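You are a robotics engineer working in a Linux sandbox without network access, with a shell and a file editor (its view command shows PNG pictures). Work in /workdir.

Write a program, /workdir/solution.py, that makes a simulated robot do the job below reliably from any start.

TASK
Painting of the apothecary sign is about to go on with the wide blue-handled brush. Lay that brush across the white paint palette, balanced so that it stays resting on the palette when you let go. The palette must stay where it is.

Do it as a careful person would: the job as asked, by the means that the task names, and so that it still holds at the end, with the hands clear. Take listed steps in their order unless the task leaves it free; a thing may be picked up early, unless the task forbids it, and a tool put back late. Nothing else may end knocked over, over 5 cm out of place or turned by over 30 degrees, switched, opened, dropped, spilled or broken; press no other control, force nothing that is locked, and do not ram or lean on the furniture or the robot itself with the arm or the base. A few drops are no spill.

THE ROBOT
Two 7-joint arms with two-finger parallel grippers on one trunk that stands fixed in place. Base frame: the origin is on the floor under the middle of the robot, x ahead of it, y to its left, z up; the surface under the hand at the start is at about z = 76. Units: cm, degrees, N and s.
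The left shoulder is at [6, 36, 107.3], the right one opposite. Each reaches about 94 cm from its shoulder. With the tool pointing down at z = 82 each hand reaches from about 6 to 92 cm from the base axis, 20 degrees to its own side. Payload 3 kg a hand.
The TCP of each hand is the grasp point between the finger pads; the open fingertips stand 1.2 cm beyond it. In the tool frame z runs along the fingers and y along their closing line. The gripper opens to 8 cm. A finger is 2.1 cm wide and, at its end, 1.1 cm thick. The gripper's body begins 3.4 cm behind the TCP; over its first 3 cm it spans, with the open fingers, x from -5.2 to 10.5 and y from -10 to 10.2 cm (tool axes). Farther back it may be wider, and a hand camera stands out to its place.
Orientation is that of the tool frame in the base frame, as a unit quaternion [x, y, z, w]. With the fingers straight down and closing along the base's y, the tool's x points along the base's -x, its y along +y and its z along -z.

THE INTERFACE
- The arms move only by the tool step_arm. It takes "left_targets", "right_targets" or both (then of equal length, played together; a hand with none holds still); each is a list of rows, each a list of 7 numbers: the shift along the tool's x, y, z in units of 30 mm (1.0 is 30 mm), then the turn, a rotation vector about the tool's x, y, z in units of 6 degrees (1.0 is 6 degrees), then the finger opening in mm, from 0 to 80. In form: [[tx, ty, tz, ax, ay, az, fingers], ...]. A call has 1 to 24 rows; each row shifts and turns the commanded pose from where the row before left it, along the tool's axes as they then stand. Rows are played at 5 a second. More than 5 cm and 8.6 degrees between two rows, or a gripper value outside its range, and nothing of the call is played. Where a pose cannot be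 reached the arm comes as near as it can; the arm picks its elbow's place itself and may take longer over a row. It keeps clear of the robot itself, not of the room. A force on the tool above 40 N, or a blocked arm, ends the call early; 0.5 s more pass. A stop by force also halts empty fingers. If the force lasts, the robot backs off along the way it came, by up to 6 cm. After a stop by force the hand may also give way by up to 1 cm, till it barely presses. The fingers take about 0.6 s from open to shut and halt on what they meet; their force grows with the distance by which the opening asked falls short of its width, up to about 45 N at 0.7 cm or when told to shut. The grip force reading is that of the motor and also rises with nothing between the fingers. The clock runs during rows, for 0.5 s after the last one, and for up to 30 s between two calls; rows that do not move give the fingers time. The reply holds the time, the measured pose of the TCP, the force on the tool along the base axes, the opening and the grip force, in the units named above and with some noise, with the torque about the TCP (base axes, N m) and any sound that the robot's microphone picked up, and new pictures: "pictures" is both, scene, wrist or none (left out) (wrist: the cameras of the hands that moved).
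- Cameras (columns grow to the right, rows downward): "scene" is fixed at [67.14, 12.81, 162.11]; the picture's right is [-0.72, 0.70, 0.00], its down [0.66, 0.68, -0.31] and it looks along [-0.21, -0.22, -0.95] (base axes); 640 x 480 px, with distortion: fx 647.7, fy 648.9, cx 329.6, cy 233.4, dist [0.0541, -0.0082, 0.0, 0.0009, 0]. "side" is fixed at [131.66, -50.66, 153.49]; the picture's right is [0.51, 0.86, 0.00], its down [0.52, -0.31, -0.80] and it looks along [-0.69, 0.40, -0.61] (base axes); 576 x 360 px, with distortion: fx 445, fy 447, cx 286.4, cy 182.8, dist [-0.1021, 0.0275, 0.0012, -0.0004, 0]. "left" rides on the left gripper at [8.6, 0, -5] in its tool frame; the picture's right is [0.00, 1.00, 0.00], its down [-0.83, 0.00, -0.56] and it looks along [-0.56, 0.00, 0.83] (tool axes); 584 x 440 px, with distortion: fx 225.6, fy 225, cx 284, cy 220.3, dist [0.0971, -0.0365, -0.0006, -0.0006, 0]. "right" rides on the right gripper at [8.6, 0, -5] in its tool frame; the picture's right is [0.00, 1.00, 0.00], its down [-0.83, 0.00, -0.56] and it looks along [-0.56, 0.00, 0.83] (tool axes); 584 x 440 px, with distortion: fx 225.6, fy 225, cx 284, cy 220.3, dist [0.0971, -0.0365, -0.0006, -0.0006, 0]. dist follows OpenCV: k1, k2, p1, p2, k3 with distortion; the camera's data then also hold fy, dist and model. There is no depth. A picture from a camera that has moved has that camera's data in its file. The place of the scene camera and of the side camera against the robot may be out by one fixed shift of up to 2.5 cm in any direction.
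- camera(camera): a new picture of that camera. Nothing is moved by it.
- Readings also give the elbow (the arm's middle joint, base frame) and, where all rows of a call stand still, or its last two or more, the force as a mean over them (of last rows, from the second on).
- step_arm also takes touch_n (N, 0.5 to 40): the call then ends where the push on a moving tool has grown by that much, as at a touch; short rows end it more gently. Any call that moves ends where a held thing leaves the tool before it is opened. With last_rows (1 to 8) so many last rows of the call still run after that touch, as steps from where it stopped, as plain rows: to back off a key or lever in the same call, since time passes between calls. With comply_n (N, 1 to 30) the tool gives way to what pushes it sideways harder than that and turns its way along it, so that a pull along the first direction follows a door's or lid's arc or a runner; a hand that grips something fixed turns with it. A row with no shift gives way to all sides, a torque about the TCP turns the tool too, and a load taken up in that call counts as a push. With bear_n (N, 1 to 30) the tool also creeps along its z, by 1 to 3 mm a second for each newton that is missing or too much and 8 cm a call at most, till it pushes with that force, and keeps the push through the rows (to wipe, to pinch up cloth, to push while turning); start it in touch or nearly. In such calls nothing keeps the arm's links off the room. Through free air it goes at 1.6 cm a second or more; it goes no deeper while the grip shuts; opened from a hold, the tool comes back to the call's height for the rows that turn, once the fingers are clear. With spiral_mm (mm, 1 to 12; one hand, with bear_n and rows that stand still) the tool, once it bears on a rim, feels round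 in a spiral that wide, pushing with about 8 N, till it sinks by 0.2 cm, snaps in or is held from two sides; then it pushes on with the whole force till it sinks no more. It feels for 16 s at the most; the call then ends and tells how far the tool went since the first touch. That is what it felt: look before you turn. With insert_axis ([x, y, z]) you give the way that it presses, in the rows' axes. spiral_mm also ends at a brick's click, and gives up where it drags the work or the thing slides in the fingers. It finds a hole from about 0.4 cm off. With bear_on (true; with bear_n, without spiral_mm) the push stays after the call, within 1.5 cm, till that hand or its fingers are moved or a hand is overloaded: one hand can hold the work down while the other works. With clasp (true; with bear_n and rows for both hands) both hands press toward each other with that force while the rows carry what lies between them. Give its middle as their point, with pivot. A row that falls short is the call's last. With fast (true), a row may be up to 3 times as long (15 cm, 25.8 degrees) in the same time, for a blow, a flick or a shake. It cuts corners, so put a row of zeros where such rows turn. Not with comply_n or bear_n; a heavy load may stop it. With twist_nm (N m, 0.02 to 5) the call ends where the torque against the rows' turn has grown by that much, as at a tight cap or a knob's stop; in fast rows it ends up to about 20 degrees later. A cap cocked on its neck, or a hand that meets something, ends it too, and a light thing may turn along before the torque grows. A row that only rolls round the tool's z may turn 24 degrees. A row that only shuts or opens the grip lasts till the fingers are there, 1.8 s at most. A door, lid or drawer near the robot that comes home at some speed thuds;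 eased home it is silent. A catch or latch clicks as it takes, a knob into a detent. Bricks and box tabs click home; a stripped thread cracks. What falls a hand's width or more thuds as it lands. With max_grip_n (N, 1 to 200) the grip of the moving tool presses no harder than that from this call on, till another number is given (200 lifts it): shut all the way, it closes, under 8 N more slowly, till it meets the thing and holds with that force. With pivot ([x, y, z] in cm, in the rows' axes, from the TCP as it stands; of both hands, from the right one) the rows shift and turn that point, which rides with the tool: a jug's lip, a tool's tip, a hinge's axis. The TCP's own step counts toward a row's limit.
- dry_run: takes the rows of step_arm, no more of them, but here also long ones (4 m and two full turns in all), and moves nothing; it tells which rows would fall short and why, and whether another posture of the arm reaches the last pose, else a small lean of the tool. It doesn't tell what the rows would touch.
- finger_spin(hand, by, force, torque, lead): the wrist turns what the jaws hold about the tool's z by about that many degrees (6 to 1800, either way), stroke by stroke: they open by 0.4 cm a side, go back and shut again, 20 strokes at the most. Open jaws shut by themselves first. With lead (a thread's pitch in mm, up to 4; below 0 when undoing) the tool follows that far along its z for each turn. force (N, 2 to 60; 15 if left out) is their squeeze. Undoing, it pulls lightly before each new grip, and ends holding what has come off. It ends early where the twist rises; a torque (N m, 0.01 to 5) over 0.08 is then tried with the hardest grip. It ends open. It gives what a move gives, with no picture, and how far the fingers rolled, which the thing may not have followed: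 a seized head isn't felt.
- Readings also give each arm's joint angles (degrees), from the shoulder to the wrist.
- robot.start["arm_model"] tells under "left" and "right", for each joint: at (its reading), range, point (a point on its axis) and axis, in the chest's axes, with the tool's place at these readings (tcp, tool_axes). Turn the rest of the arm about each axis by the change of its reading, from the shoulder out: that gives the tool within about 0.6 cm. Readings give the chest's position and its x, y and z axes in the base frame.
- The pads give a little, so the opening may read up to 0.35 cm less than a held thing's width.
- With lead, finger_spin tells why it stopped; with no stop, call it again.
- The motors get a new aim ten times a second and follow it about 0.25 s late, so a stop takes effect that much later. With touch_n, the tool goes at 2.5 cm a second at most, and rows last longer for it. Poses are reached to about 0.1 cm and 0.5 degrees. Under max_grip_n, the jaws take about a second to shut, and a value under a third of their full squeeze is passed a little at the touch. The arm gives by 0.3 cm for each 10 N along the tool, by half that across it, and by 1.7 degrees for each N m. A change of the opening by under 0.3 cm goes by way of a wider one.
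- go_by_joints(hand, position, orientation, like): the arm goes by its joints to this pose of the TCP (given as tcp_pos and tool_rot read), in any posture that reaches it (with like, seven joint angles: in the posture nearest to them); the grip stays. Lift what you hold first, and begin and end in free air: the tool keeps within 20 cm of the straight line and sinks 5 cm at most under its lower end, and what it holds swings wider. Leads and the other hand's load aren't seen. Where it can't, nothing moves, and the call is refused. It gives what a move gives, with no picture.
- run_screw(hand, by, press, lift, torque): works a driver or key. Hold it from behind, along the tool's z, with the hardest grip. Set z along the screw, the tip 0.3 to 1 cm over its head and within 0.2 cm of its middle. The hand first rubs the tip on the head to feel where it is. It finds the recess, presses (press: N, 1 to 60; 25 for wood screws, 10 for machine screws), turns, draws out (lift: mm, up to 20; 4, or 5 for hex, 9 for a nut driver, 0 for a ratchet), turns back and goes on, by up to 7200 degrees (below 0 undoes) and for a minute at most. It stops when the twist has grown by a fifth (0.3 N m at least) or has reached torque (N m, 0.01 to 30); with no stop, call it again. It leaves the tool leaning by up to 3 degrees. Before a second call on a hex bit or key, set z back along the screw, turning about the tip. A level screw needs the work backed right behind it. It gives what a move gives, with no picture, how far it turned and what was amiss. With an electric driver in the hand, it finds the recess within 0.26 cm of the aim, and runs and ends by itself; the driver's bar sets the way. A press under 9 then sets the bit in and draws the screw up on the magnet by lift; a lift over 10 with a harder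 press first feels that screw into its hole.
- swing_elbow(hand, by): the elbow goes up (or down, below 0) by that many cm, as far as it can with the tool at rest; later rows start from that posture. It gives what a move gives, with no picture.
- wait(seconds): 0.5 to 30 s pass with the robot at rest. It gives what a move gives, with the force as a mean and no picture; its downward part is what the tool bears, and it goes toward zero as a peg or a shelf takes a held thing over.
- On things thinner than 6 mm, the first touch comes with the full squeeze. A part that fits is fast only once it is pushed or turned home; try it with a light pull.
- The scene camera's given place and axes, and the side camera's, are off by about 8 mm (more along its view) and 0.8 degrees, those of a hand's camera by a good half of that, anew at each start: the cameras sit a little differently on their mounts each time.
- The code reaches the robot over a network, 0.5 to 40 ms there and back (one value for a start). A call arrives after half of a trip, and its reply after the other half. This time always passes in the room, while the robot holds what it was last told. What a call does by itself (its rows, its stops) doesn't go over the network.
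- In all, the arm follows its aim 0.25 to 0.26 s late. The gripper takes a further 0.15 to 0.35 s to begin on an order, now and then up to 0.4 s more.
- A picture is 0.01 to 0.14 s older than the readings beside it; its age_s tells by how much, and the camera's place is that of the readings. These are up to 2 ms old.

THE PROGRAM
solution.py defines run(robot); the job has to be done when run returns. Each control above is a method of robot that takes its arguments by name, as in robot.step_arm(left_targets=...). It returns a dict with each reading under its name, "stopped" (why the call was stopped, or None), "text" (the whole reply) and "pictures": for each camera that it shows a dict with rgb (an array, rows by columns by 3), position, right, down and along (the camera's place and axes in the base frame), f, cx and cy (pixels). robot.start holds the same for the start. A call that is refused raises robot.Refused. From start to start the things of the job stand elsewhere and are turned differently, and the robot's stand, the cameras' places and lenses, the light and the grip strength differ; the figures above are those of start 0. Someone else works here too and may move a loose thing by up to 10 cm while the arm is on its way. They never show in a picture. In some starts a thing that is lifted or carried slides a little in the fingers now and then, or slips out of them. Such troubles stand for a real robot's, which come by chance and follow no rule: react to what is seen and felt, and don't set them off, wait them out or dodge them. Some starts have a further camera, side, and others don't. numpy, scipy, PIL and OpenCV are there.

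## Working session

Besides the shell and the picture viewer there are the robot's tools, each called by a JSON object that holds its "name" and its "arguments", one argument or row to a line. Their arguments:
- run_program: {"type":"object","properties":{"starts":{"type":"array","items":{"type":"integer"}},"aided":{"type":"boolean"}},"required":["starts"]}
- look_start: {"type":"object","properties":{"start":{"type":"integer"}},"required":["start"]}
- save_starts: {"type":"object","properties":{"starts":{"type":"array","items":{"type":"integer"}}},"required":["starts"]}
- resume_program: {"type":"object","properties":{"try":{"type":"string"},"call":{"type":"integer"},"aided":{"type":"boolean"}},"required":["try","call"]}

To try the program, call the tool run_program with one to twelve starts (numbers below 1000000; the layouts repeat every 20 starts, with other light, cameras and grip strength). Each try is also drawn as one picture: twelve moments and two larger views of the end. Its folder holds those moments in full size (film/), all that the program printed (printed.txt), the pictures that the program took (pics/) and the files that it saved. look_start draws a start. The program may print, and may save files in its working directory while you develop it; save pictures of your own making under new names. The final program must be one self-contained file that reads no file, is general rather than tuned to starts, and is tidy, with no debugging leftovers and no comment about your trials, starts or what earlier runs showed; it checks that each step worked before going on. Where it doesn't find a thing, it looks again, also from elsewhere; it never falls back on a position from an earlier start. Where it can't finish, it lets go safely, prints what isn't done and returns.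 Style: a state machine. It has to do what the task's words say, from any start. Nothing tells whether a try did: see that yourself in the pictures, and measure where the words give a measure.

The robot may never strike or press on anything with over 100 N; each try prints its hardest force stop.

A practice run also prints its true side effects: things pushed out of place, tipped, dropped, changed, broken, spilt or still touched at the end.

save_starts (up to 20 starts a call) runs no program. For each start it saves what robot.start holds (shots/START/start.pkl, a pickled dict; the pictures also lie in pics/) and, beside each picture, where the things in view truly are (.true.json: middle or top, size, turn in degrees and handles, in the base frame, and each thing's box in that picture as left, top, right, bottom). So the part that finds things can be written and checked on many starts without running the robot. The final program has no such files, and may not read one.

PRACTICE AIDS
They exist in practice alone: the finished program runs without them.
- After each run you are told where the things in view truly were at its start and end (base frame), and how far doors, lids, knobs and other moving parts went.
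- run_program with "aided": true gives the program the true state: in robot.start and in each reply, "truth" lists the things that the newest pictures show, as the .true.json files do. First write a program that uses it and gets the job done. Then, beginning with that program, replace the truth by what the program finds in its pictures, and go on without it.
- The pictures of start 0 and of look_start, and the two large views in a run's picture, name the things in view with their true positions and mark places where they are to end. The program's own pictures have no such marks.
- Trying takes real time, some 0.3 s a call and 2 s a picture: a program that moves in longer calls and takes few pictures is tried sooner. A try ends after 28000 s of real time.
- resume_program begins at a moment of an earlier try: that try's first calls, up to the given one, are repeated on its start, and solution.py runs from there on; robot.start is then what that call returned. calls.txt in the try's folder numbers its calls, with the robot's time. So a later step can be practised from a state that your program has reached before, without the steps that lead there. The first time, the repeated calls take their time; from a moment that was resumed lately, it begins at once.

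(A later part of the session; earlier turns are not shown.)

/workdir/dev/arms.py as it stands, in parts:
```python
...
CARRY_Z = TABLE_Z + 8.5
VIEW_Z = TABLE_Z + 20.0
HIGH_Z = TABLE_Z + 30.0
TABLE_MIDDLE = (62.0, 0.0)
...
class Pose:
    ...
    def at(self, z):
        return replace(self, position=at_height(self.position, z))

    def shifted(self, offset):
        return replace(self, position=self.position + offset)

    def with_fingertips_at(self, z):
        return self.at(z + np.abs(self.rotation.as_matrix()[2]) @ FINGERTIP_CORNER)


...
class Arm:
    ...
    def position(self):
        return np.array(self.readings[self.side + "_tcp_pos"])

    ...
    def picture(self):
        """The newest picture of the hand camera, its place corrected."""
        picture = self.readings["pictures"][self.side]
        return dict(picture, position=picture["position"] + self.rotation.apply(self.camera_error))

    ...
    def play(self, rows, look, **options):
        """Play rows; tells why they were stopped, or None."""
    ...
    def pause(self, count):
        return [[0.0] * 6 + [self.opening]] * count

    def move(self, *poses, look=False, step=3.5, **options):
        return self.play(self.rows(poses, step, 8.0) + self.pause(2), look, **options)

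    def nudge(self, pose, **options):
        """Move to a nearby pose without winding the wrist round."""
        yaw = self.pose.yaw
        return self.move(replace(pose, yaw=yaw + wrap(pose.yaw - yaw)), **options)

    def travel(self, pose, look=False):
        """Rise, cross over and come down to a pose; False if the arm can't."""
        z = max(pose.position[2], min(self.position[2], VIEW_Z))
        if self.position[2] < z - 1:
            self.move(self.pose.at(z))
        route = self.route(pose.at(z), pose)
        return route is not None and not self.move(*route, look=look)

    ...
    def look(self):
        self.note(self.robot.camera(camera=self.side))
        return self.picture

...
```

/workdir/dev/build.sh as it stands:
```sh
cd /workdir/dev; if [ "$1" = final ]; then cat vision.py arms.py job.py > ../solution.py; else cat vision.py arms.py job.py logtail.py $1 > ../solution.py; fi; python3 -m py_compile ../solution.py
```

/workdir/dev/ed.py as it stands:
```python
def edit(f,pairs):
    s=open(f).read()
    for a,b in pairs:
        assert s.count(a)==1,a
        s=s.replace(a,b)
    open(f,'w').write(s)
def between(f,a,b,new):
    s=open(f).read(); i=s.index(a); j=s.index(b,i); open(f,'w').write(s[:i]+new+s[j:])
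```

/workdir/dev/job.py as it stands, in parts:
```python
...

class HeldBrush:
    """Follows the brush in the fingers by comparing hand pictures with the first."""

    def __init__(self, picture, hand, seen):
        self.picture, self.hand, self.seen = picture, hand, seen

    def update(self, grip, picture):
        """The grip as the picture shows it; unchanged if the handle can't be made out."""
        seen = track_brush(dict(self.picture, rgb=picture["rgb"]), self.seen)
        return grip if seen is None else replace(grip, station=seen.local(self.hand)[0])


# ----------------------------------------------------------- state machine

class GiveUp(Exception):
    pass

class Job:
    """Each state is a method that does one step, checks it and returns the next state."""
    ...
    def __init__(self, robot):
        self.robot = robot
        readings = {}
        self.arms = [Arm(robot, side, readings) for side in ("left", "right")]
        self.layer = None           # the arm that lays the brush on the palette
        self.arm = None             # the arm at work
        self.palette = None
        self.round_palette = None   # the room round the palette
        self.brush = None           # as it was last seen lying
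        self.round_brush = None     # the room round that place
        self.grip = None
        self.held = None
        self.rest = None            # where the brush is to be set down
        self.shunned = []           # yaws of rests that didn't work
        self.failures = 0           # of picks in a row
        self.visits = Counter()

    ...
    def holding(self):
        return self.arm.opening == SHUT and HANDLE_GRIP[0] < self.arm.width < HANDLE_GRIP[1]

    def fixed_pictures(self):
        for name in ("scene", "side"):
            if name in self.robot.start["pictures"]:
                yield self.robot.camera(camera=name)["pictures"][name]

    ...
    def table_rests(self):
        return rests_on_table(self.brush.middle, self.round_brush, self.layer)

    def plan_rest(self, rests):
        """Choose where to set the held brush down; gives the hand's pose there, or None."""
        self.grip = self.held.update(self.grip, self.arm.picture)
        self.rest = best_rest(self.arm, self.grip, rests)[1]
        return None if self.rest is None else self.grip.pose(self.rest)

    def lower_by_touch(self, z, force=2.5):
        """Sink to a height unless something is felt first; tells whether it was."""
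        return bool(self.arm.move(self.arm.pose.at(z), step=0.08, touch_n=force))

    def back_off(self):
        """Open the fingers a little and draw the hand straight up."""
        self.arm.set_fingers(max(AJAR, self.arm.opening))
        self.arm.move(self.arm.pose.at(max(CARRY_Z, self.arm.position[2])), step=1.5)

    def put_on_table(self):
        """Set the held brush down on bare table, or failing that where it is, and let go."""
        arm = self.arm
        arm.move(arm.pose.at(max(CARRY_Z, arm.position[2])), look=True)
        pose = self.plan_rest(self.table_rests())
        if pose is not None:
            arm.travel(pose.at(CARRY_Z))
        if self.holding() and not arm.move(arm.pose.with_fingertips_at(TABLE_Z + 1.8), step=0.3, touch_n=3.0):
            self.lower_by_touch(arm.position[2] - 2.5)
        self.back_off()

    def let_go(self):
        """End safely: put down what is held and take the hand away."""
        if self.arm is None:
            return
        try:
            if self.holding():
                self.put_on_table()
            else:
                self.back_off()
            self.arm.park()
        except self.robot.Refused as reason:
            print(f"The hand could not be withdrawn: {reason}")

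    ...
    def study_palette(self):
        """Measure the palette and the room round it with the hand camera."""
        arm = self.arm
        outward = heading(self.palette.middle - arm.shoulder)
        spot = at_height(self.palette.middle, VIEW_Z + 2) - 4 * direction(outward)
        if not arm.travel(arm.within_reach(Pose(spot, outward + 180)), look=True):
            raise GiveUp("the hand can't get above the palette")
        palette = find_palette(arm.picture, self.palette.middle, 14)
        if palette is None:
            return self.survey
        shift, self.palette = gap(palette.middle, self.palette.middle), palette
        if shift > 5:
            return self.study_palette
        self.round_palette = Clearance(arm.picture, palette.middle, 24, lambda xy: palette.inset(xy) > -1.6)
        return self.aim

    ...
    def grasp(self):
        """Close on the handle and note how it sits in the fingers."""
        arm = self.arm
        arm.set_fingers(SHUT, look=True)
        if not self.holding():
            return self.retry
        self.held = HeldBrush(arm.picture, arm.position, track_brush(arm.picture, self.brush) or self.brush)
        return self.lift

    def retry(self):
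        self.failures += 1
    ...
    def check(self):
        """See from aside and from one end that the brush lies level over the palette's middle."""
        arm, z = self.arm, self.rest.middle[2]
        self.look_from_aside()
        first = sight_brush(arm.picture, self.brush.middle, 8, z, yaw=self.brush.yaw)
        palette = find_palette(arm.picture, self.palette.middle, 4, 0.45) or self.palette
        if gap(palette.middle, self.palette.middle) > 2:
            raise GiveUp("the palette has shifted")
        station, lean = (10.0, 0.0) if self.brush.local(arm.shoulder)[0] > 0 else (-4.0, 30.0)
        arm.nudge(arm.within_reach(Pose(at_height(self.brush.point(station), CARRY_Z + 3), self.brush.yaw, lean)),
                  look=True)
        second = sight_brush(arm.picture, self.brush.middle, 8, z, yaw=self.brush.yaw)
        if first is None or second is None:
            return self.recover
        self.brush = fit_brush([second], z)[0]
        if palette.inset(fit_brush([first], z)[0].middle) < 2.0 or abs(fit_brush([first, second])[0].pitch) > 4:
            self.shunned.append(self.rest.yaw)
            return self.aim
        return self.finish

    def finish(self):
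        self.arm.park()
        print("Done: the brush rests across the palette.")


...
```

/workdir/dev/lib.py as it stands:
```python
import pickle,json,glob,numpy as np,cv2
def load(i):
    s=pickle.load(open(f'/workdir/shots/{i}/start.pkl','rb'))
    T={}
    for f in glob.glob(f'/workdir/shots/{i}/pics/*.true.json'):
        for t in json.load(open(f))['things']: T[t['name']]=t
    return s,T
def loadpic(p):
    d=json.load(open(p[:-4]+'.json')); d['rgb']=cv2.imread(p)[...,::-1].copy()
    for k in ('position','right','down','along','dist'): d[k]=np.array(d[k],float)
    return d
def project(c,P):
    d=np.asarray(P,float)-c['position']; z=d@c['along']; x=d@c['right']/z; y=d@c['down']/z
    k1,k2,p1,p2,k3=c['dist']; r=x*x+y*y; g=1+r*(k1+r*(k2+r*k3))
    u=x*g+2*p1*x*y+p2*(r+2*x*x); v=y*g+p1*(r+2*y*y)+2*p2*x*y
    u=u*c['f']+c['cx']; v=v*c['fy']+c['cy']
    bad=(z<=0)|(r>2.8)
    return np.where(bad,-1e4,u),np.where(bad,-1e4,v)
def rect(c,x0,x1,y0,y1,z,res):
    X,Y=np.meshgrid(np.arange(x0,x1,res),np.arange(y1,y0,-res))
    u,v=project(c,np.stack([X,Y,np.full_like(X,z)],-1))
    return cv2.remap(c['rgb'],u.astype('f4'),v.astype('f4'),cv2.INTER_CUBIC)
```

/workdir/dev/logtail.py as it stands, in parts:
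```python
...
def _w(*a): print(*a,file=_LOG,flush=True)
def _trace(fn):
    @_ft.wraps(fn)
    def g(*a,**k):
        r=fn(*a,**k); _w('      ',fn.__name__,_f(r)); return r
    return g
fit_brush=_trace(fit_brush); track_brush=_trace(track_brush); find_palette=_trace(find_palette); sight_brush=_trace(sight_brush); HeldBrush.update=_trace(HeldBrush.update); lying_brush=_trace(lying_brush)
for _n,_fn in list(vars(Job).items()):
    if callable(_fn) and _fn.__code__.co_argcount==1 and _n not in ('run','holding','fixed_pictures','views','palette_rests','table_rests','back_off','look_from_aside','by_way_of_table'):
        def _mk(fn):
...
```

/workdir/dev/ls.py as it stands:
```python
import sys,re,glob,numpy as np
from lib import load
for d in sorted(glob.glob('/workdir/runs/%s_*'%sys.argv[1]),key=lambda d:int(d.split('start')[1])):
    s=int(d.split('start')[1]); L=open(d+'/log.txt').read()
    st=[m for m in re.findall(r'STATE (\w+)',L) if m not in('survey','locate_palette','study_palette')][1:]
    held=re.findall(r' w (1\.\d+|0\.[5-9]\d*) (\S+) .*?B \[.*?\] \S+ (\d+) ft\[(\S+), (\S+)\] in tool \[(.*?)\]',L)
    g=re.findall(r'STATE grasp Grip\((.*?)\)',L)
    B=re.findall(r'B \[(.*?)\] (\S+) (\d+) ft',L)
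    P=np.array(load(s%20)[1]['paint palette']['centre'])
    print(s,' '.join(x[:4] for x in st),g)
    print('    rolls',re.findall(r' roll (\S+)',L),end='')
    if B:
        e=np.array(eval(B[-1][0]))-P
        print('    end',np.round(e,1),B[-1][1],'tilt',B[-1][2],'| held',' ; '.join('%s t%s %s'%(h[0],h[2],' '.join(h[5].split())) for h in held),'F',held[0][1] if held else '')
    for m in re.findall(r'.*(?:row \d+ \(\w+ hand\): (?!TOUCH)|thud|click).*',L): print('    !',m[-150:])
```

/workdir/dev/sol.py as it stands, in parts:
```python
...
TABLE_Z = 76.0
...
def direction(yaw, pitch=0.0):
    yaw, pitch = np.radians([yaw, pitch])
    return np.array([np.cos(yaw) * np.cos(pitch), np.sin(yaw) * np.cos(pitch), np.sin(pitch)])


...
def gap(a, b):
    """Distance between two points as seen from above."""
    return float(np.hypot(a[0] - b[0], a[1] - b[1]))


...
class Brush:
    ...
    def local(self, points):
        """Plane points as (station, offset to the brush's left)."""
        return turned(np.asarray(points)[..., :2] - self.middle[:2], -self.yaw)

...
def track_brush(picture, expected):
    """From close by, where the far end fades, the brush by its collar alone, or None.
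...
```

```bash
cd /workdir/dev; python3 - <<'E'
from ed import *
edit('arms.py',[('VIEW_Z = TABLE_Z + 20.0\n','HANGING_Z = TABLE_Z + 16.0      # here even a brush that hangs from the fingers is clear of things\nVIEW_Z = TABLE_Z + 20.0\n')])
between('job.py','class HeldBrush','# ----------------------------------------------------------- state machine','''class HeldBrush:
    """How the brush looked to the hand camera when it was gripped."""

    def __init__(self, picture, expected):
        self.picture = picture
        self.seen = track_brush(picture, expected)

    def has_shifted(self, picture):
        """Whether it has since slid or pivoted in the fingers, so that its end may hang down."""
        if self.seen is None:
            return False
        now = track_brush(dict(self.picture, rgb=picture["rgb"]), self.seen)
        return now is None or gap(now.middle, self.seen.middle) > 0.6


''')
between('job.py','    def put_on_table','    def let_go','''    def put_on_table(self):
        """Set the held brush down on bare table, or failing that where it is, and let go.

        It comes down backward, so that a hanging end trails and levels out.
        """
        arm = self.arm
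        z = max(HANGING_Z if self.held.has_shifted(arm.look()) else CARRY_Z, arm.position[2])
        arm.move(arm.pose.at(z), step=1.5)
        pose = self.plan_rest(self.table_rests())
        if pose is None or not arm.travel(pose.at(z).shifted(0.4 * (z - TABLE_Z) * direction(pose.yaw))):
            pose = arm.pose
        if self.holding() and not arm.nudge(pose.with_fingertips_at(TABLE_Z + 1.2), step=0.4, touch_n=8.0):
            self.lower_by_touch(arm.position[2] - 2.0)
        self.back_off()

''')
edit('job.py',[
('''    def fixed_pictures(self):''','''    def mishap(self):
        """The state that deals with a lost or shifted brush, or None if it sits as it should."""
        if not self.holding():
            return self.recover
        return self.set_aside if self.held.has_shifted(self.arm.picture) else None

    def fixed_pictures(self):'''),
('''        self.grip = self.held.update(self.grip, self.arm.picture)
        self.rest =''','''        self.rest ='''),
('''        self.held = HeldBrush(arm.picture, arm.position, track_brush(arm.picture, self.brush) or self.brush)
''','''        self.held = HeldBrush(arm.picture, self.brush)
        if self.held.seen is not None:
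            self.grip = replace(self.grip, station=self.held.seen.local(arm.position)[0])
'''),
('''        if not self.holding():
            self.failures += 1
            return self.recover
        self.failures = 0
        return self.carry if arm is self.layer else self.set_aside
''','''        self.failures = 0 if self.holding() else self.failures + 1
        return self.mishap() or (self.carry if arm is self.layer else self.set_aside)
'''),
('''        if not self.holding():
            return self.recover
        if stopped:
            return self.lift
        planned''','''        mishap = self.mishap()
        if mishap or stopped:
            return mishap or self.lift
        planned'''),
('''        if not self.holding():
            return self.recover
        grip = self.held.update(self.grip, arm.picture)
        return self.line_up if abs(grip.station - self.grip.station) > 0.4 else self.lower
''','''        return self.mishap() or self.lower
'''),
('''        if gap(palette.middle, self.palette.middle) > 2:
            raise GiveUp("the palette has shifted")
''','''        shift, self.palette = gap(palette.middle, self.palette.middle), palette
        if shift > 2:
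            print(f"Not as asked: the palette has shifted by {shift:.0f} cm.")
'''),
('print("Done: the brush rests across the palette.")','print("The brush rests across the palette.")'),
])
edit('logtail.py',[('HeldBrush.update=_trace(HeldBrush.update)','HeldBrush.has_shifted=_trace(HeldBrush.has_shifted)'),("'by_way_of_table'","'mishap'")])
E
cat > hook_droop.py <<'E'

import random as _r
_orig_mishap=Job.mishap
_S['when']=None
def mishap(self):
    if _S['when'] is None: _S['when']=_r.choice((1,2,2,3)); _S['k']=0
    _S['k']+=1
    if _S['k']==_S['when'] and self.holding():
        arm=self.arm; n=_r.choice((3,5,8))
        _w('HOOK droop',_S['when'],n)
        if _S['when']==3: arm.move(arm.pose.at(CARRY_Z))
        arm.play(arm.pause(n),False,max_grip_n=1)
        arm.play(arm.pause(4),True,max_grip_n=200)
    return _orig_mishap(self)
Job.mishap=mishap
E
sh build.sh hook_droop.py
```

```text
(no output)
```

{"name": "run_program", "arguments": {
  "starts": [24,29,26],
  "aided": true
}}

```text
start 24: the program ran to its end; ended at 74 s after 38 calls; force stops 0; side effects: none; picture: runs/020_start24/film.png
truly, at the start (base frame, cm): varnish brush middle [53.3, -2.0, 76.7], turned 175.0 degrees; paint palette middle [74.3, -8.8, 76.6], turned -90.0 degrees; terry rag middle [60.7, -12.0, 76.9]; apothecary sign middle [68.6, -36.1, 76.6], turned -90.0 degrees; tube cap middle [49.8, 19.2, 78.4], turned 93.0 degrees; lamp black paint tube middle [58.1, 19.6, 77.3], turned 93.0 degrees; tube cap middle [50.3, 29.5, 78.4], turned 87.0 degrees; antique gold paint tube middle [58.6, 29.0, 77.3], turned 87.0 degrees; felt sheet middle [71.0, -36.7, 76.1]; tube cap middle [49.3, 36.3, 78.4], turned 92.0 degrees; copper paint tube middle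 [57.6, 36.7, 77.3], turned 92.0 degrees; tube cap middle [49.8, 45.0, 78.4], turned 90.0 degrees; olive green paint tube middle [58.1, 45.0, 77.3], turned 90.0 degrees; flat paint brush middle [53.8, -54.6, 76.7], turned 63.0 degrees; detail brush middle [78.0, 36.0, 76.3], turned -86.0 degrees; lattice medallion middle [87.1, -20.4, 76.2], turned -90.0 degrees
truly, at the end (base frame, cm): varnish brush middle [74.5, -8.9, 77.9], turned 136.0 degrees; paint palette middle [74.3, -8.8, 76.6], turned -90.0 degrees; tube cap middle [49.8, 45.0, 78.4], turned 90.0 degrees; tube cap middle [49.3, 36.3, 78.4], turned 92.0 degrees; tube cap middle [50.3, 29.5, 78.4], turned 87.0 degrees; olive green paint tube middle [58.1, 45.0, 77.3], turned 90.0 degrees; copper paint tube middle [57.6, 36.7, 77.3], turned 92.0 degrees; flat paint brush middle [53.8, -54.6, 76.7], turned 63.0 degrees; antique gold paint tube middle [58.6, 29.0, 77.3], turned 87.0 degrees; tube cap middle [57.7, -57.5, 78.4], turned 92.0 degrees; tube cap middle [49.8, 19.2, 78.4], turned 93.0 degrees; apothecary sign middle [68.6, -36.1, 76.6], turned -90.0 degrees; pearl grey paint tube middle [66.0, -57.3, 77.3], turned 92.0 degrees; lamp black paint tube middle [58.1, 19.6, 77.3], turned 93.0 degrees; felt sheet middle [71.0, -36.7, 76.1]; terry rag middle [60.7, -12.0, 76.9]
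The brush rests across the palette.

start 29: the program ran to its end; ended at 137 s after 75 calls; force stops 0; side effects: none; picture: runs/020_start29/film.png
truly, at the start (base frame, cm): varnish brush middle [59.0, 4.0, 76.7], turned -74.0 degrees; paint palette middle [84.3, -8.8, 76.6], turned -90.0 degrees; tube cap middle [59.8, 19.2, 78.4], turned 93.0 degrees; tube cap middle [60.3, 29.5, 78.4], turned 87.0 degrees; tube cap middle [59.3, 36.3, 78.4], turned 92.0 degrees; lamp black paint tube middle [68.1, 19.6, 77.3], turned 93.0 degrees; antique gold paint tube middle [68.6, 29.0, 77.3], turned 87.0 degrees; copper paint tube middle [67.6, 36.6, 77.3], turned 92.0 degrees; tube cap middle [59.8, 45.0, 78.4], turned 90.0 degrees; terry rag middle [70.7, -12.0, 76.9]; olive green paint tube middle [68.1, 45.0, 77.3], turned 90.0 degrees; apothecary sign middle [78.6, -36.1, 76.6], turned -90.0 degrees; flat paint brush middle [63.8, -54.6, 76.7], turned 63.0 degrees; felt sheet middle [81.0, -36.7, 76.1]
truly, at the end (base frame, cm): varnish brush middle [84.3, -8.8, 77.9], turned -35.0 degrees; paint palette middle [84.3, -8.8, 76.6], turned -90.0 degrees; tube cap middle [59.8, 45.0, 78.4], turned 90.0 degrees; tube cap middle [59.3, 36.3, 78.4], turned 92.0 degrees; tube cap middle [60.3, 29.5, 78.4], turned 87.0 degrees; copper paint tube middle [67.6, 36.6, 77.3], turned 92.0 degrees; olive green paint tube middle [68.1, 45.0, 77.3], turned 90.0 degrees; flat paint brush middle [63.8, -54.6, 76.7], turned 63.0 degrees; antique gold paint tube middle [68.6, 29.0, 77.3], turned 87.0 degrees; tube cap middle [59.8, 19.2, 78.4], turned 93.0 degrees; tube cap middle [67.7, -57.5, 78.4], turned 92.0 degrees; lamp black paint tube middle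 [68.1, 19.6, 77.3], turned 93.0 degrees; pearl grey paint tube middle [76.0, -57.3, 77.3], turned 92.0 degrees; apothecary sign middle [78.6, -36.1, 76.6], turned -90.0 degrees
The brush rests across the palette.

start 26: the program ran to its end; ended at 71 s after 36 calls; force stops 0; side effects: none; picture: runs/020_start26/film.png
truly, at the start (base frame, cm): varnish brush middle [48.6, -6.8, 76.7], turned 65.0 degrees; paint palette middle [74.3, -13.8, 76.6], turned -90.0 degrees; lamp black paint tube middle [58.1, 14.6, 77.3], turned 93.0 degrees; tube cap middle [49.8, 14.2, 78.4], turned 93.0 degrees; antique gold paint tube middle [58.6, 24.0, 77.3], turned 87.0 degrees; tube cap middle [50.3, 24.5, 78.4], turned 87.0 degrees; copper paint tube middle [57.6, 31.7, 77.3], turned 92.0 degrees; tube cap middle [49.3, 31.3, 78.4], turned 92.0 degrees; felt scrap middle [79.0, -1.4, 77.2]; terry rag middle [60.7, -17.0, 76.9]; apothecary sign middle [68.6, -41.1, 76.6], turned -90.0 degrees; felt sheet middle [71.0, -41.7, 76.1]; detail brush middle [78.0, 31.0, 76.3], turned -86.0 degrees; olive green paint tube middle [58.1, 40.0, 77.3], turned 90.0 degrees; tube cap middle [49.8, 40.0, 78.4], turned 90.0 degrees; flat paint brush middle [53.8, -59.6, 76.7], turned 63.0 degrees
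truly, at the end (base frame, cm): varnish brush middle [74.3, -14.0, 77.9], turned -40.0 degrees; paint palette middle [74.3, -13.8, 76.6], turned -90.0 degrees; tube cap middle [49.8, 40.0, 78.4], turned 90.0 degrees; tube cap middle [49.3, 31.3, 78.4], turned 92.0 degrees; olive green paint tube middle [58.1, 40.0, 77.3], turned 90.0 degrees; copper paint tube middle [57.6, 31.7, 77.3], turned 92.0 degrees; tube cap middle [50.3, 24.5, 78.4], turned 87.0 degrees; flat paint brush middle [53.8, -59.6, 76.7], turned 63.0 degrees; antique gold paint tube middle [58.6, 24.0, 77.3], turned 87.0 degrees; tube cap middle [57.7, -62.5, 78.4], turned 92.0 degrees; apothecary sign middle [68.6, -41.1, 76.6], turned -90.0 degrees; tube cap middle [49.8, 14.2, 78.4], turned 93.0 degrees; felt sheet middle [71.0, -41.7, 76.1]; pearl grey paint tube middle [66.0, -62.3, 77.3], turned 92.0 degrees; lamp black paint tube middle [58.1, 14.6, 77.3], turned 93.0 degrees; terry rag middle [60.7, -17.0, 76.9]
The brush rests across the palette.
```

```bash
cd /workdir/dev; for d in ../runs/020_*; do echo $d; grep -A22 HOOK $d/log.txt | grep -v -E "^       (track|sight|fit)" | cut -c1-190; done
```

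```text
../runs/020_start24
HOOK droop 3 8
  #23 37.5 r [75.17, -9.48, 84.45] q7 64.8 w 1.31 24.2 fz -0.5   
  #24 39.6 r [75.17, -9.48, 84.44] q7 64.8 w 1.41 2.6 fz -0.9   
  #25 40.9 r [75.17, -9.48, 84.43] q7 64.8 w 1.29 24.4 fz -0.5 | B [74.5, -8.8, 83.7] 136.0 2 ft[82.9, 84.5] in tool [1.  0.  0.7]  
       has_shifted False
STATE lower Grip(-0.94 l0) Brush(74.4 -8.9 77.9 y136 p0.0)
  #26 46.3 r [75.17, -9.51, 82.54] q7 64.7 w 1.29 24.0 fz -1.1   
  #27 51.6 r [75.13, -9.45, 80.65] q7 64.8 w 1.29 24.2 fz 0.3   
  #28 56.9 r [75.2, -9.54, 78.74] q7 64.7 w 1.29 24.3 fz -0.8   
  #29 58.5 r [75.24, -9.53, 78.63] q7 64.7 w 1.29 24.1 fz -0.3  row 5 (right hand): TOUCH 
  #30 59.9 r [75.24, -9.53, 78.62] q7 64.7 w 2.6 0.0 fz -0.1   
  #31 61.6 r [75.17, -9.6, 84.48] q7 64.6 w 2.6 0.0 fz -0.8   
STATE check Grip(-0.94 l0) Brush(74.4 -8.9 77.9 y136 p0.0)
  #32 63.3 r [75.28, -9.78, 96.1] q7 64.4 w 8.0 0.0 fz -0.3   
  #34 65.0 r [65.55, -12.75, 95.92] q7 65.0 w 8.0 0.1 fz -0.3 | B [74.5, -8.9, 77.9] 136.0 0 ft[77.2, 78.6] in tool [-3.8  9.  18. ]  
       find_palette Pal(74.3 -8.9 y-35)
  #35 67.4 r [67.42, -1.87, 87.44] q7 73.4 w 8.0 0.1 fz -0.2 | B [74.5, -8.9, 77.9] 136.0 0 ft[77.2, 78.6] in tool [-10.   -0.2   9.6]  
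../runs/020_start26
HOOK droop 2 5
  #22 41.1 r [68.79, -17.74, 84.67] q7 -117.1 w 1.38 2.6 fz -2.0   
  #23 42.4 r [68.79, -17.74, 84.66] q7 -117.2 w 1.31 19.8 fz -0.2 | B [70.3, -19.0, 83.9] -39.0 1 ft[83.2, 84.7] in tool [2.  0.  0.8]  
       has_shifted False
       find_palette Pal(74.3 -13.9 y-36)
STATE line_up Grip(-1.98 l0) Brush(74.4 -13.9 77.9 y-39 p0.0)
  #24 45.2 r [72.81, -12.7, 84.51] q7 -115.2 w 1.31 20.3 fz -0.9   
  #25 48.1 r [72.77, -12.64, 79.91] q7 -113.8 w 1.31 19.8 fz -0.6 | B [74.3, -13.9, 79.2] -40.0 1 ft[78.4, 80.0] in tool [ 2.  -0.   0.7]  
       has_shifted False
STATE lower Grip(-1.98 l0) Brush(74.3 -13.9 77.9 y-40 p0.0)
  #26 52.7 r [72.83, -12.77, 78.61] q7 -113.7 w 1.31 19.8 fz 0.9  row 20 (right hand): TOUCH 
  #27 54.3 r [72.84, -12.76, 78.61] q7 -113.6 w 2.58 0.1 fz 0.1   
  #28 56.0 r [72.82, -12.86, 84.46] q7 -114.1 w 2.58 0.1 fz 0.1   
STATE check Grip(-1.98 l0) Brush(74.3 -13.9 77.9 y-40 p0.0)
  #29 57.7 r [72.84, -12.63, 95.98] q7 -115.3 w 7.99 0.0 fz -0.9   
  #31 59.5 r [71.17, -23.19, 95.92] q7 -124.5 w 7.99 0.1 fz 0.2 | B [74.3, -14.0, 77.9] -40.0 0 ft[77.2, 78.6] in tool [-3.5 -9.1 18. ]  
       find_palette Pal(74.3 -13.9 y-36)
  #32 62.3 r [71.13, -11.33, 87.74] q7 -81.7 w 7.99 0.1 fz -0.7 | B [74.3, -14.0, 77.9] -40.0 0 ft[77.2, 78.6] in tool [-1.3 -0.  10.6]  
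../runs/020_start29
HOOK droop 3 8
  #36 60.2 r [82.54, -7.47, 84.54] q7 -109.1 w 1.27 23.0 fz 0.1   
  #37 62.4 r [82.54, -7.47, 84.52] q7 -109.2 w 1.32 2.2 fz 0.2   
  #38 63.6 r [82.54, -7.48, 84.51] q7 -109.2 w 1.24 23.3 fz -0.5 | B [84.2, -8.6, 82.8] -35.0 33 ft[76.9, 88.7] in tool [ 1.5 -0.   2.2]  
       has_shifted True
STATE set_aside Grip(-2.11 l15) Brush(84.3 -8.9 77.9 y-35 p0.0)
STATE put_on_table Grip(-2.11 l15) Brush(84.3 -8.9 77.9 y-35 p0.0)
  #39 camera {'camera': 'right'} | B [84.2, -8.6, 82.8] -35.0 33 ft[76.9, 88.7]
       has_shifted True
  #40 65.7 r [82.64, -7.64, 91.85] q7 -111.0 w 1.24 22.6 fz -0.3   
  #42 69.5 r [44.72, 5.23, 92.12] q7 -51.9 w 1.23 23.1 fz 0.3   
  #43 74.8 r [42.67, 8.69, 83.69] q7 -43.2 w 1.23 23.3 fz -0.9   
  #44 78.5 r [41.44, 10.69, 78.68] q7 -38.6 w 1.23 22.7 fz 1.2   
  #45 81.6 r [41.57, 10.67, 77.96] q7 -38.3 w 1.23 23.0 fz 0.8  row 13 (right hand): TOUCH 
  #46 82.9 r [41.52, 10.75, 77.96] q7 -38.5 w 2.63 0.1 fz 0.0   
  #47 84.8 r [41.49, 10.67, 84.54] q7 -42.2 w 2.63 0.0 fz 0.1   
STATE recover Grip(-2.11 l15) Brush(42.5 8.9 76.7 y-60 p0.0)
  #48 85.9 r [41.5, 10.67, 84.53] q7 -42.2 w 2.63 0.0 fz 0.3   
  #49 87.0 r [41.5, 10.67, 84.53] q7 -42.2 w 2.63 0.0 fz -0.3   
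  #50 88.7 r [41.63, 10.69, 95.93] q7 -49.2 w 7.93 0.1 fz -0.2 | B [42.6, 8.5, 76.7] -60.0 0 ft[76.0, 77.4] in tool [-2.6  0.2 19.2]  
```

```bash
cd /workdir/dev; cat > hook_droop.py <<'E'

import random as _r
_orig_mishap=Job.mishap
_S['when']=None
def mishap(self):
    if _S['when'] is None: _S['when']=_r.choice((1,2,2,3)); _S['k']=0
    _S['k']+=1
    if _S['k']==_S['when'] and self.holding():
        arm=self.arm
        _w('HOOK droop',_S['when'])
        arm.move(arm.pose.at(CARRY_Z+4))
        arm.play(arm.pause(5),False,max_grip_n=1)
        for i in range(5):
            arm.play([[0,0,-2.5,0,0,0,0],[0,0,2.5,0,0,0,0],[0,0,-2.5,0,0,0,0],[0,0,2.5,0,0,0,0]]+arm.pause(2),True,fast=True)
            if not self.holding() or self.held.has_shifted(arm.picture): break
        arm.play(arm.pause(4),True,max_grip_n=200)
    return _orig_mishap(self)
Job.mishap=mishap
E
sh build.sh hook_droop.py
```

```text
(no output)
```

{"name": "run_program", "arguments": {
  "starts": [21,22,28,31,37],
  "aided": true
}}

```text
start 21: the program ran to its end; ended at 111 s after 63 calls; force stops 0; side effects: none; picture: runs/021_start21/film.png
truly, at the start (base frame, cm): varnish brush middle [56.0, -3.5, 76.7], turned -88.0 degrees; paint palette middle [84.3, -8.8, 76.6], turned -90.0 degrees; tube cap middle [59.8, 19.2, 78.4], turned 93.0 degrees; tube cap middle [60.3, 29.5, 78.4], turned 87.0 degrees; lamp black paint tube middle [68.1, 19.6, 77.3], turned 93.0 degrees; tube cap middle [59.3, 36.3, 78.4], turned 92.0 degrees; antique gold paint tube middle [68.6, 29.0, 77.3], turned 87.0 degrees; copper paint tube middle [67.6, 36.6, 77.3], turned 92.0 degrees; tube cap middle [59.8, 45.0, 78.4], turned 90.0 degrees; olive green paint tube middle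 [68.1, 45.0, 77.3], turned 90.0 degrees; terry rag middle [70.7, -12.0, 76.9]; flat paint brush middle [63.8, -54.6, 76.7], turned 63.0 degrees; apothecary sign middle [78.6, -36.1, 76.6], turned -90.0 degrees; tube cap middle [67.7, -57.5, 78.4], turned 92.0 degrees; felt sheet middle [81.0, -36.7, 76.1]
truly, at the end (base frame, cm): varnish brush middle [84.6, -8.8, 77.9], turned -35.0 degrees; paint palette middle [84.3, -8.8, 76.6], turned -90.0 degrees; tube cap middle [59.8, 45.0, 78.4], turned 90.0 degrees; tube cap middle [59.3, 36.3, 78.4], turned 92.0 degrees; tube cap middle [60.3, 29.5, 78.4], turned 87.0 degrees; copper paint tube middle [67.6, 36.6, 77.3], turned 92.0 degrees; olive green paint tube middle [68.1, 45.0, 77.3], turned 90.0 degrees; flat paint brush middle [63.8, -54.6, 76.7], turned 63.0 degrees; antique gold paint tube middle [68.6, 29.0, 77.3], turned 87.0 degrees; tube cap middle [59.8, 19.2, 78.4], turned 93.0 degrees; tube cap middle [67.7, -57.5, 78.4], turned 92.0 degrees; lamp black paint tube middle [68.1, 19.6, 77.3], turned 93.0 degrees; pearl grey paint tube middle [76.0, -57.3, 77.3], turned 92.0 degrees
The brush rests across the palette.

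start 22: the program ran to its end; ended at 104 s after 61 calls; force stops 0; side effects: none; picture: runs/021_start22/film.png
truly, at the start (base frame, cm): varnish brush middle [48.2, -6.9, 76.7], turned -87.0 degrees; paint palette middle [74.3, -13.8, 76.6], turned -90.0 degrees; apothecary sign middle [68.6, -41.1, 76.6], turned -90.0 degrees; lamp black paint tube middle [58.1, 14.6, 77.3], turned 93.0 degrees; antique gold paint tube middle [58.6, 24.0, 77.3], turned 87.0 degrees; tube cap middle [49.8, 14.2, 78.4], turned 93.0 degrees; tube cap middle [50.3, 24.5, 78.4], turned 87.0 degrees; terry rag middle [60.7, -17.0, 76.9]; felt sheet middle [71.0, -41.7, 76.1]; copper paint tube middle [57.6, 31.7, 77.3], turned 92.0 degrees; tube cap middle [49.3, 31.3, 78.4], turned 92.0 degrees; olive green paint tube middle [58.1, 40.0, 77.3], turned 90.0 degrees; tube cap middle [49.8, 40.0, 78.4], turned 90.0 degrees; flat paint brush middle [53.8, -59.6, 76.7], turned 63.0 degrees; detail brush middle [78.0, 31.0, 76.3], turned -86.0 degrees; letter o middle [84.3, -44.1, 76.2], turned -90.0 degrees
truly, at the end (base frame, cm): varnish brush middle [74.6, -13.7, 77.9], turned -39.0 degrees; paint palette middle [74.3, -13.8, 76.6], turned -90.0 degrees; tube cap middle [49.8, 40.0, 78.4], turned 90.0 degrees; tube cap middle [49.3, 31.3, 78.4], turned 92.0 degrees; olive green paint tube middle [58.1, 40.0, 77.3], turned 90.0 degrees; copper paint tube middle [57.6, 31.7, 77.3], turned 92.0 degrees; tube cap middle [50.3, 24.5, 78.4], turned 87.0 degrees; flat paint brush middle [53.8, -59.6, 76.7], turned 63.0 degrees; antique gold paint tube middle [58.6, 24.0, 77.3], turned 87.0 degrees; tube cap middle [57.7, -62.5, 78.4], turned 92.0 degrees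; apothecary sign middle [68.6, -41.1, 76.6], turned -90.0 degrees; tube cap middle [49.8, 14.2, 78.4], turned 93.0 degrees; felt sheet middle [71.0, -41.7, 76.1]; pearl grey paint tube middle [66.0, -62.3, 77.3], turned 92.0 degrees; lamp black paint tube middle [58.1, 14.6, 77.3], turned 93.0 degrees; terry rag middle [60.7, -17.0, 76.9]
The brush rests across the palette.

start 28: the program ran to its end; ended at 94 s after 53 calls; force stops 0; side effects: none; picture: runs/021_start28/film.png
truly, at the start (base frame, cm): varnish brush middle [55.4, -3.8, 76.7], turned 11.0 degrees; paint palette middle [81.0, -15.4, 76.6], turned 85.0 degrees; lamp black paint tube middle [63.1, 14.6, 77.3], turned 93.0 degrees; antique gold paint tube middle [63.6, 24.0, 77.3], turned 87.0 degrees; tube cap middle [54.8, 14.2, 78.4], turned 93.0 degrees; tube cap middle [55.3, 24.5, 78.4], turned 87.0 degrees; copper paint tube middle [62.6, 31.7, 77.3], turned 92.0 degrees; tube cap middle [54.3, 31.3, 78.4], turned 92.0 degrees; terry rag middle [65.7, -17.0, 76.9]; detail brush middle [83.0, 31.0, 76.3], turned -86.0 degrees; olive green paint tube middle [63.1, 40.0, 77.3], turned 90.0 degrees; apothecary sign middle [73.6, -41.1, 76.6], turned -90.0 degrees; felt scrap middle [84.0, -1.4, 77.2]; tube cap middle [54.8, 40.0, 78.4], turned 90.0 degrees; felt sheet middle [76.0, -41.7, 76.1]; mixing cup middle [97.0, 15.0, 79.5], turned -90.0 degrees
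truly, at the end (base frame, cm): varnish brush middle [81.2, -15.5, 77.9], turned -40.0 degrees; paint palette middle [81.0, -15.4, 76.6], turned 85.0 degrees; tube cap middle [54.8, 40.0, 78.4], turned 90.0 degrees; tube cap middle [54.3, 31.3, 78.4], turned 92.0 degrees; olive green paint tube middle [63.1, 40.0, 77.3], turned 90.0 degrees; tube cap middle [55.3, 24.5, 78.4], turned 87.0 degrees; copper paint tube middle [62.6, 31.7, 77.3], turned 92.0 degrees; flat paint brush middle [58.8, -59.6, 76.7], turned 63.0 degrees; antique gold paint tube middle [63.6, 24.0, 77.3], turned 87.0 degrees; tube cap middle [62.7, -62.5, 78.4], turned 92.0 degrees; tube cap middle [54.8, 14.2, 78.4], turned 93.0 degrees; apothecary sign middle [73.6, -41.1, 76.6], turned -90.0 degrees; lamp black paint tube middle [63.1, 14.6, 77.3], turned 93.0 degrees; pearl grey paint tube middle [71.0, -62.3, 77.3], turned 92.0 degrees; felt sheet middle [76.0, -41.7, 76.1]; terry rag middle [65.7, -17.0, 76.9]
The brush rests across the palette.

start 31: the program ran to its end; ended at 130 s after 64 calls; force stops 0; side effects: none; picture: runs/021_start31/film.png
truly, at the start (base frame, cm): varnish brush middle [58.4, 9.0, 76.7], turned -46.0 degrees; paint palette middle [86.4, -6.2, 76.6], turned -1.0 degrees; tube cap middle [59.8, 24.2, 78.4], turned 93.0 degrees; tube cap middle [60.3, 34.5, 78.4], turned 87.0 degrees; lamp black paint tube middle [68.1, 24.6, 77.3], turned 93.0 degrees; terry rag middle [70.7, -7.0, 76.9]; antique gold paint tube middle [68.6, 34.0, 77.3], turned 87.0 degrees; tube cap middle [59.3, 41.3, 78.4], turned 92.0 degrees; apothecary sign middle [78.6, -31.1, 76.6], turned -90.0 degrees; copper paint tube middle [67.6, 41.6, 77.3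], turned 92.0 degrees; felt sheet middle [81.0, -31.7, 76.1]; flat paint brush middle [63.8, -49.6, 76.7], turned 63.0 degrees; tube cap middle [59.8, 50.0, 78.4], turned 90.0 degrees; olive green paint tube middle [68.1, 50.0, 77.3], turned 90.0 degrees; tube cap middle [67.7, -52.5, 78.4], turned 92.0 degrees; pearl grey paint tube middle [76.0, -52.3, 77.3], turned 92.0 degrees
truly, at the end (base frame, cm): varnish brush middle [86.4, -5.9, 77.9], turned 31.0 degrees; paint palette middle [86.4, -6.2, 76.6], turned -1.0 degrees; tube cap middle [59.3, 41.3, 78.4], turned 92.0 degrees; tube cap middle [59.8, 50.0, 78.4], turned 90.0 degrees; tube cap middle [60.3, 34.5, 78.4], turned 87.0 degrees; copper paint tube middle [67.6, 41.6, 77.3], turned 92.0 degrees; tube cap middle [59.8, 24.2, 78.4], turned 93.0 degrees; flat paint brush middle [63.8, -49.6, 76.7], turned 63.0 degrees; olive green paint tube middle [68.1, 50.0, 77.3], turned 90.0 degrees; antique gold paint tube middle [68.6, 34.0, 77.3], turned 87.0 degrees; tube cap middle [67.7, -52.5, 78.4], turned 92.0 degrees; lamp black paint tube middle [68.1, 24.6, 77.3], turned 93.0 degrees; pearl grey paint tube middle [76.0, -52.3, 77.3], turned 92.0 degrees
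The brush rests across the palette.

start 37: the program ran to its end; ended at 138 s after 78 calls; force stops 0; side effects: none; picture: runs/021_start37/film.png
truly, at the start (base frame, cm): varnish brush middle [59.9, 6.9, 76.7], turned -178.0 degrees; paint palette middle [79.2, -10.5, 76.6], turned 173.0 degrees; apothecary sign middle [73.6, -36.1, 76.6], turned -90.0 degrees; tube cap middle [55.3, 29.5, 78.4], turned 87.0 degrees; felt sheet middle [76.0, -36.7, 76.1]; terry rag middle [65.7, -12.0, 76.9]; tube cap middle [54.8, 19.2, 78.4], turned 93.0 degrees; tube cap middle [54.3, 36.3, 78.4], turned 92.0 degrees; antique gold paint tube middle [63.6, 29.0, 77.3], turned 87.0 degrees; flat paint brush middle [58.8, -54.6, 76.7], turned 63.0 degrees; lamp black paint tube middle [63.1, 19.6, 77.3], turned 93.0 degrees; copper paint tube middle [62.6, 36.7, 77.3], turned 92.0 degrees; tube cap middle [54.8, 45.0, 78.4], turned 90.0 degrees; tube cap middle [62.7, -57.5, 78.4], turned 92.0 degrees; olive green paint tube middle [63.1, 45.0, 77.3], turned 90.0 degrees; pearl grey paint tube middle [71.0, -57.3, 77.3], turned 92.0 degrees
truly, at the end (base frame, cm): varnish brush middle [79.5, -10.0, 77.9], turned -137.0 degrees; paint palette middle [79.2, -10.5, 76.6], turned 173.0 degrees; tube cap middle [54.8, 45.0, 78.4], turned 90.0 degrees; tube cap middle [54.3, 36.3, 78.4], turned 92.0 degrees; tube cap middle [55.3, 29.5, 78.4], turned 87.0 degrees; olive green paint tube middle [63.1, 45.0, 77.3], turned 90.0 degrees; copper paint tube middle [62.6, 36.7, 77.3], turned 92.0 degrees; flat paint brush middle [58.8, -54.6, 76.7], turned 63.0 degrees; antique gold paint tube middle [63.6, 29.0, 77.3], turned 87.0 degrees; tube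 cap middle [62.7, -57.5, 78.4], turned 92.0 degrees; tube cap middle [54.8, 19.2, 78.4], turned 93.0 degrees; lamp black paint tube middle [63.1, 19.6, 77.3], turned 93.0 degrees; apothecary sign middle [73.6, -36.1, 76.6], turned -90.0 degrees; pearl grey paint tube middle [71.0, -57.3, 77.3], turned 92.0 degrees; felt sheet middle [76.0, -36.7, 76.1]
The brush rests across the palette.
```

```bash
cd /workdir/dev; for d in ../runs/021_*; do echo $d; sed -n '/HOOK/,/STATE aim/p' $d/log.txt | grep -E "HOOK|STATE|\| B|row" | cut -c1-170 | head -14; done; python3 ls.py 021 | grep -v "^    !" | cut -c1-130
```

```text
../runs/021_start21
HOOK droop 2
  #33 55.0 r [57.25, -0.91, 88.51] q7 -39.6 w 0.0 26.4 fz -0.5  row 1 (right hand): the held thing left the tool 
  #34 56.9 r [57.23, -0.97, 88.35] q7 -39.5 w 0.0 25.9 fz 0.0 | B [55.4, -2.8, 76.7] -73.0 0 ft[76.0, 77.4] in tool [-1.2  1.8 11.7]  
  #35 58.2 r [57.24, -0.97, 88.33] q7 -39.5 w 0.0 25.8 fz 0.0 | B [55.4, -2.8, 76.7] -73.0 0 ft[76.0, 77.4] in tool [-1.2  1.8 11.7]  
STATE recover Grip(-1.78 l15) None
  #38 62.4 r [57.23, -0.99, 96.06] q7 -42.3 w 7.99 0.1 fz -0.1 | B [55.4, -2.8, 76.7] -73.0 0 ft[76.0, 77.4] in tool [-3.2  1.8 19.2]  
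STATE aim Grip(-1.78 l15) None
../runs/021_start22
../runs/021_start28
HOOK droop 2
  #35 56.7 r [76.31, -19.62, 88.61] q7 -117.3 w 1.39 4.9 fz 0.0 | B [77.0, -20.2, 87.8] -40.0 1 ft[87.1, 88.5] in tool [ 0.9 -0.   0.8]  
  #36 58.4 r [76.47, -19.63, 88.66] q7 -117.4 w 1.39 3.9 fz -0.7 | B [77.2, -20.2, 87.8] -40.0 1 ft[87.1, 88.6] in tool [ 0.9 -0.   0.9]  
  #37 60.2 r [76.42, -20.1, 88.51] q7 -117.6 w 1.39 4.5 fz 0.8 | B [77.1, -20.7, 87.7] -40.0 1 ft[87.0, 88.5] in tool [0.9 0.  0.8]  
  #38 62.0 r [75.96, -20.06, 88.81] q7 -117.4 w 1.39 3.7 fz -0.5 | B [76.7, -20.7, 88.0] -40.0 1 ft[87.3, 88.7] in tool [1.  0.  0.8]  
  #39 63.9 r [76.33, -19.96, 88.53] q7 -117.4 w 1.39 4.3 fz 0.0 | B [77.0, -20.6, 87.7] -40.0 1 ft[87.0, 88.5] in tool [0.9 0.1 0.8]  
  #40 65.2 r [76.33, -19.96, 88.51] q7 -117.4 w 1.29 40.0 fz -1.0 | B [77.0, -20.6, 87.7] -40.0 1 ft[87.0, 88.5] in tool [0.9 0.1 0.8]  
STATE line_up Grip(-0.87 l0) Brush(81.1 -15.5 77.9 y-40 p0.0)
  #42 72.5 r [80.37, -14.87, 79.87] q7 -116.5 w 1.29 39.9 fz -0.7 | B [81.1, -15.5, 79.1] -40.0 1 ft[78.3, 79.9] in tool [1.  0.  0.8]  
STATE lower Grip(-0.87 l0) Brush(81.1 -15.5 77.9 y-40 p0.0)
  #43 76.2 r [80.44, -14.98, 78.71] q7 -116.6 w 1.29 40.1 fz -0.1  row 16 (right hand): TOUCH 
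STATE check Grip(-0.87 l0) Brush(81.1 -15.5 77.9 y-40 p0.0)
  #48 82.7 r [78.12, -24.84, 96.14] q7 -124.0 w 8.0 0.1 fz 0.5 | B [81.2, -15.5, 77.9] -40.0 0 ft[77.2, 78.6] in tool [-3.5 -9.1 18.3]  
  #49 85.5 r [77.89, -12.94, 87.43] q7 -87.5 w 8.0 0.2 fz 1.1 | B [81.2, -15.5, 77.9] -40.0 0 ft[77.2, 78.6] in tool [-1.1 -0.1 10.3]  
../runs/021_start31
HOOK droop 3
  #24 47.3 r [83.87, -7.51, 88.84] q7 -180.0 w 1.3 2.0 fz -0.6 | B [86.1, -6.2, 86.7] 30.0 35 ft[80.3, 93.0] in tool [2.1 0.  2.6]  
  #25 49.1 r [83.6, -8.15, 88.94] q7 -179.9 w 1.29 1.4 fz 0.4 | B [85.8, -6.8, 86.8] 30.0 35 ft[80.4, 93.1] in tool [ 2.1 -0.   2.6]  
  #26 50.5 r [83.61, -8.13, 88.87] q7 -179.9 w 1.22 30.3 fz 0.0 | B [85.8, -6.8, 86.7] 31.0 36 ft[80.3, 93.0] in tool [ 2.  -0.   2.7]  
STATE set_aside Grip(-2.83 l12) Brush(86.0 -6.3 77.9 y30 p0.0)
STATE put_on_table Grip(-2.83 l12) Brush(86.0 -6.3 77.9 y30 p0.0)
  #27 camera {'camera': 'right'} | B [85.8, -6.9, 86.7] 31.0 36 ft[80.3, 93.0]
  #33 68.6 r [56.04, 7.94, 77.42] q7 -134.9 w 1.21 30.0 fz 0.7  row 18 (right hand): TOUCH 
STATE recover Grip(-2.83 l12) Brush(58.4 9.1 76.7 y30 p0.0)
  #38 76.0 r [56.0, 8.07, 95.85] q7 -146.6 w 7.99 0.1 fz 0.2 | B [58.6, 9.6, 76.7] 29.0 0 ft[76.0, 77.4] in tool [-1.1 -0.1 19.4]  
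STATE aim Grip(-2.83 l12) Brush(58.4 9.1 76.7 y30 p0.0)
../runs/021_start37
HOOK droop 2
  #35 53.7 r [76.4, -15.56, 88.68] q7 62.6 w 1.38 3.8 fz 0.0 | B [75.1, -14.0, 87.7] 131.0 5 ft[86.3, 89.2] in tool [2.  0.1 1. ]  
  #36 55.5 r [76.15, -15.63, 88.86] q7 62.6 w 1.38 3.6 fz -0.6 | B [74.8, -14.1, 87.9] 131.0 5 ft[86.5, 89.4] in tool [ 2. -0.  1.]  
  #37 57.4 r [76.24, -15.87, 88.7] q7 62.4 w 1.36 2.4 fz 0.3 | B [74.9, -14.4, 87.6] 132.0 14 ft[85.2, 89.9] in tool [ 2.  -0.   1.1]  
  #38 59.2 r [76.28, -15.71, 88.69] q7 62.5 w 1.36 2.4 fz -0.1 | B [75.0, -14.2, 87.6] 132.0 14 ft[85.2, 90.0] in tool [2.  0.  1.1]  
  #39 61.0 r [76.3, -15.94, 88.7] q7 62.3 w 1.36 2.6 fz -0.2 | B [75.0, -14.4, 87.6] 132.0 15 ft[85.1, 90.0] in tool [2.  0.  1.1]  
  #40 62.9 r [76.3, -15.96, 88.68] q7 62.3 w 1.24 34.4 fz -0.8 | B [75.0, -14.4, 87.5] 132.0 15 ft[85.1, 90.0] in tool [2.  0.1 1.2]  
STATE line_up Grip(-2.01 l0) Brush(79.4 -10.0 77.9 y131 p0.0)
  #42 69.9 r [80.43, -11.73, 79.81] q7 65.9 w 1.23 33.3 fz -0.3 | B [79.0, -10.1, 78.6] 130.0 20 ft[75.7, 81.5] in tool [ 2.2 -0.   1.2]  
STATE set_aside Grip(-2.01 l0) Brush(79.2 -10.3 77.9 y130 p0.0)
STATE put_on_table Grip(-2.01 l0) Brush(79.2 -10.3 77.9 y130 p0.0)
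  #43 camera {'camera': 'right'} | B [79.0, -10.1, 78.6] 130.0 20 ft[75.7, 81.5]
  #49 87.2 r [59.13, 2.31, 78.12] q7 11.9 w 1.23 33.5 fz 0.4  row 5 (right hand): TOUCH 
STATE recover Grip(-2.01 l0) Brush(57.5 1.4 76.7 y-150 p0.0)
21 aim reac gras lift reco aim reac gras lift reco aim reac gras lift carr line lowe chec fini ['-3.00 l12', '-2.00 l15', '-2.00 l
    rolls []    end [0.3 0.  1.3] -35.0 tilt 0 | held 1.26 t0 2.7 -0. 1.5 ; 1.25 t30 1.6 -0. 1.4 ; 1.2 t25 1.6 0. 1.5 ; 1.25 t9 1.
22 aim reac gras lift reco aim reac gras lift carr reco aim reac gras lift carr line lowe chec fini ['-2.00 l0', '-3.00 l0', '-2.0
    rolls []    end [0.3 0.1 1.3] -39.0 tilt 0 | held 1.26 t1 2.1 -0. 0.7 ; 1.23 t1 3.1 -0. 0.7 ; 1.23 t1 3.1 0. 0.7 ; 1.27 t2 2. 
28 aim reac retr aim aim reac gras lift carr line lowe chec fini ['-1.00 l0']
    rolls []    end [ 0.2 -0.1  1.3] -40.0 tilt 0 | held 1.26 t1 0.9 -0. 0.8 ; 1.26 t1 0.9 0. 0.8 ; 1.26 t1 1. 0. 0.8 ; 1.39 t1 0.
31 aim reac gras lift carr line set_ put_ reco aim reac gras lift carr line lowe chec fini ['-3.00 l12', '-3.00 l12']
    rolls []    end [0.  0.3 1.3] 31.0 tilt 0 | held 1.29 t2 2.6 0.1 1.6 ; 1.29 t2 2.6 0. 1.6 ; 1.29 t2 2.6 0.1 1.6 ; 1.29 t2 2.7 
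37 aim reac retr aim aim reac gras lift carr line set_ put_ reco aim reac gras lift carr line lowe chec fini ['-2.00 l0', '-1.00 l
    rolls []    end [0.3 0.5 1.3] -137.0 tilt 0 | held 1.26 t0 2.1 -0.1 0.8 ; 1.26 t0 2. 0. 0.8 ; 1.26 t0 2. -0. 0.8 ; 1.38 t5 2. 
```

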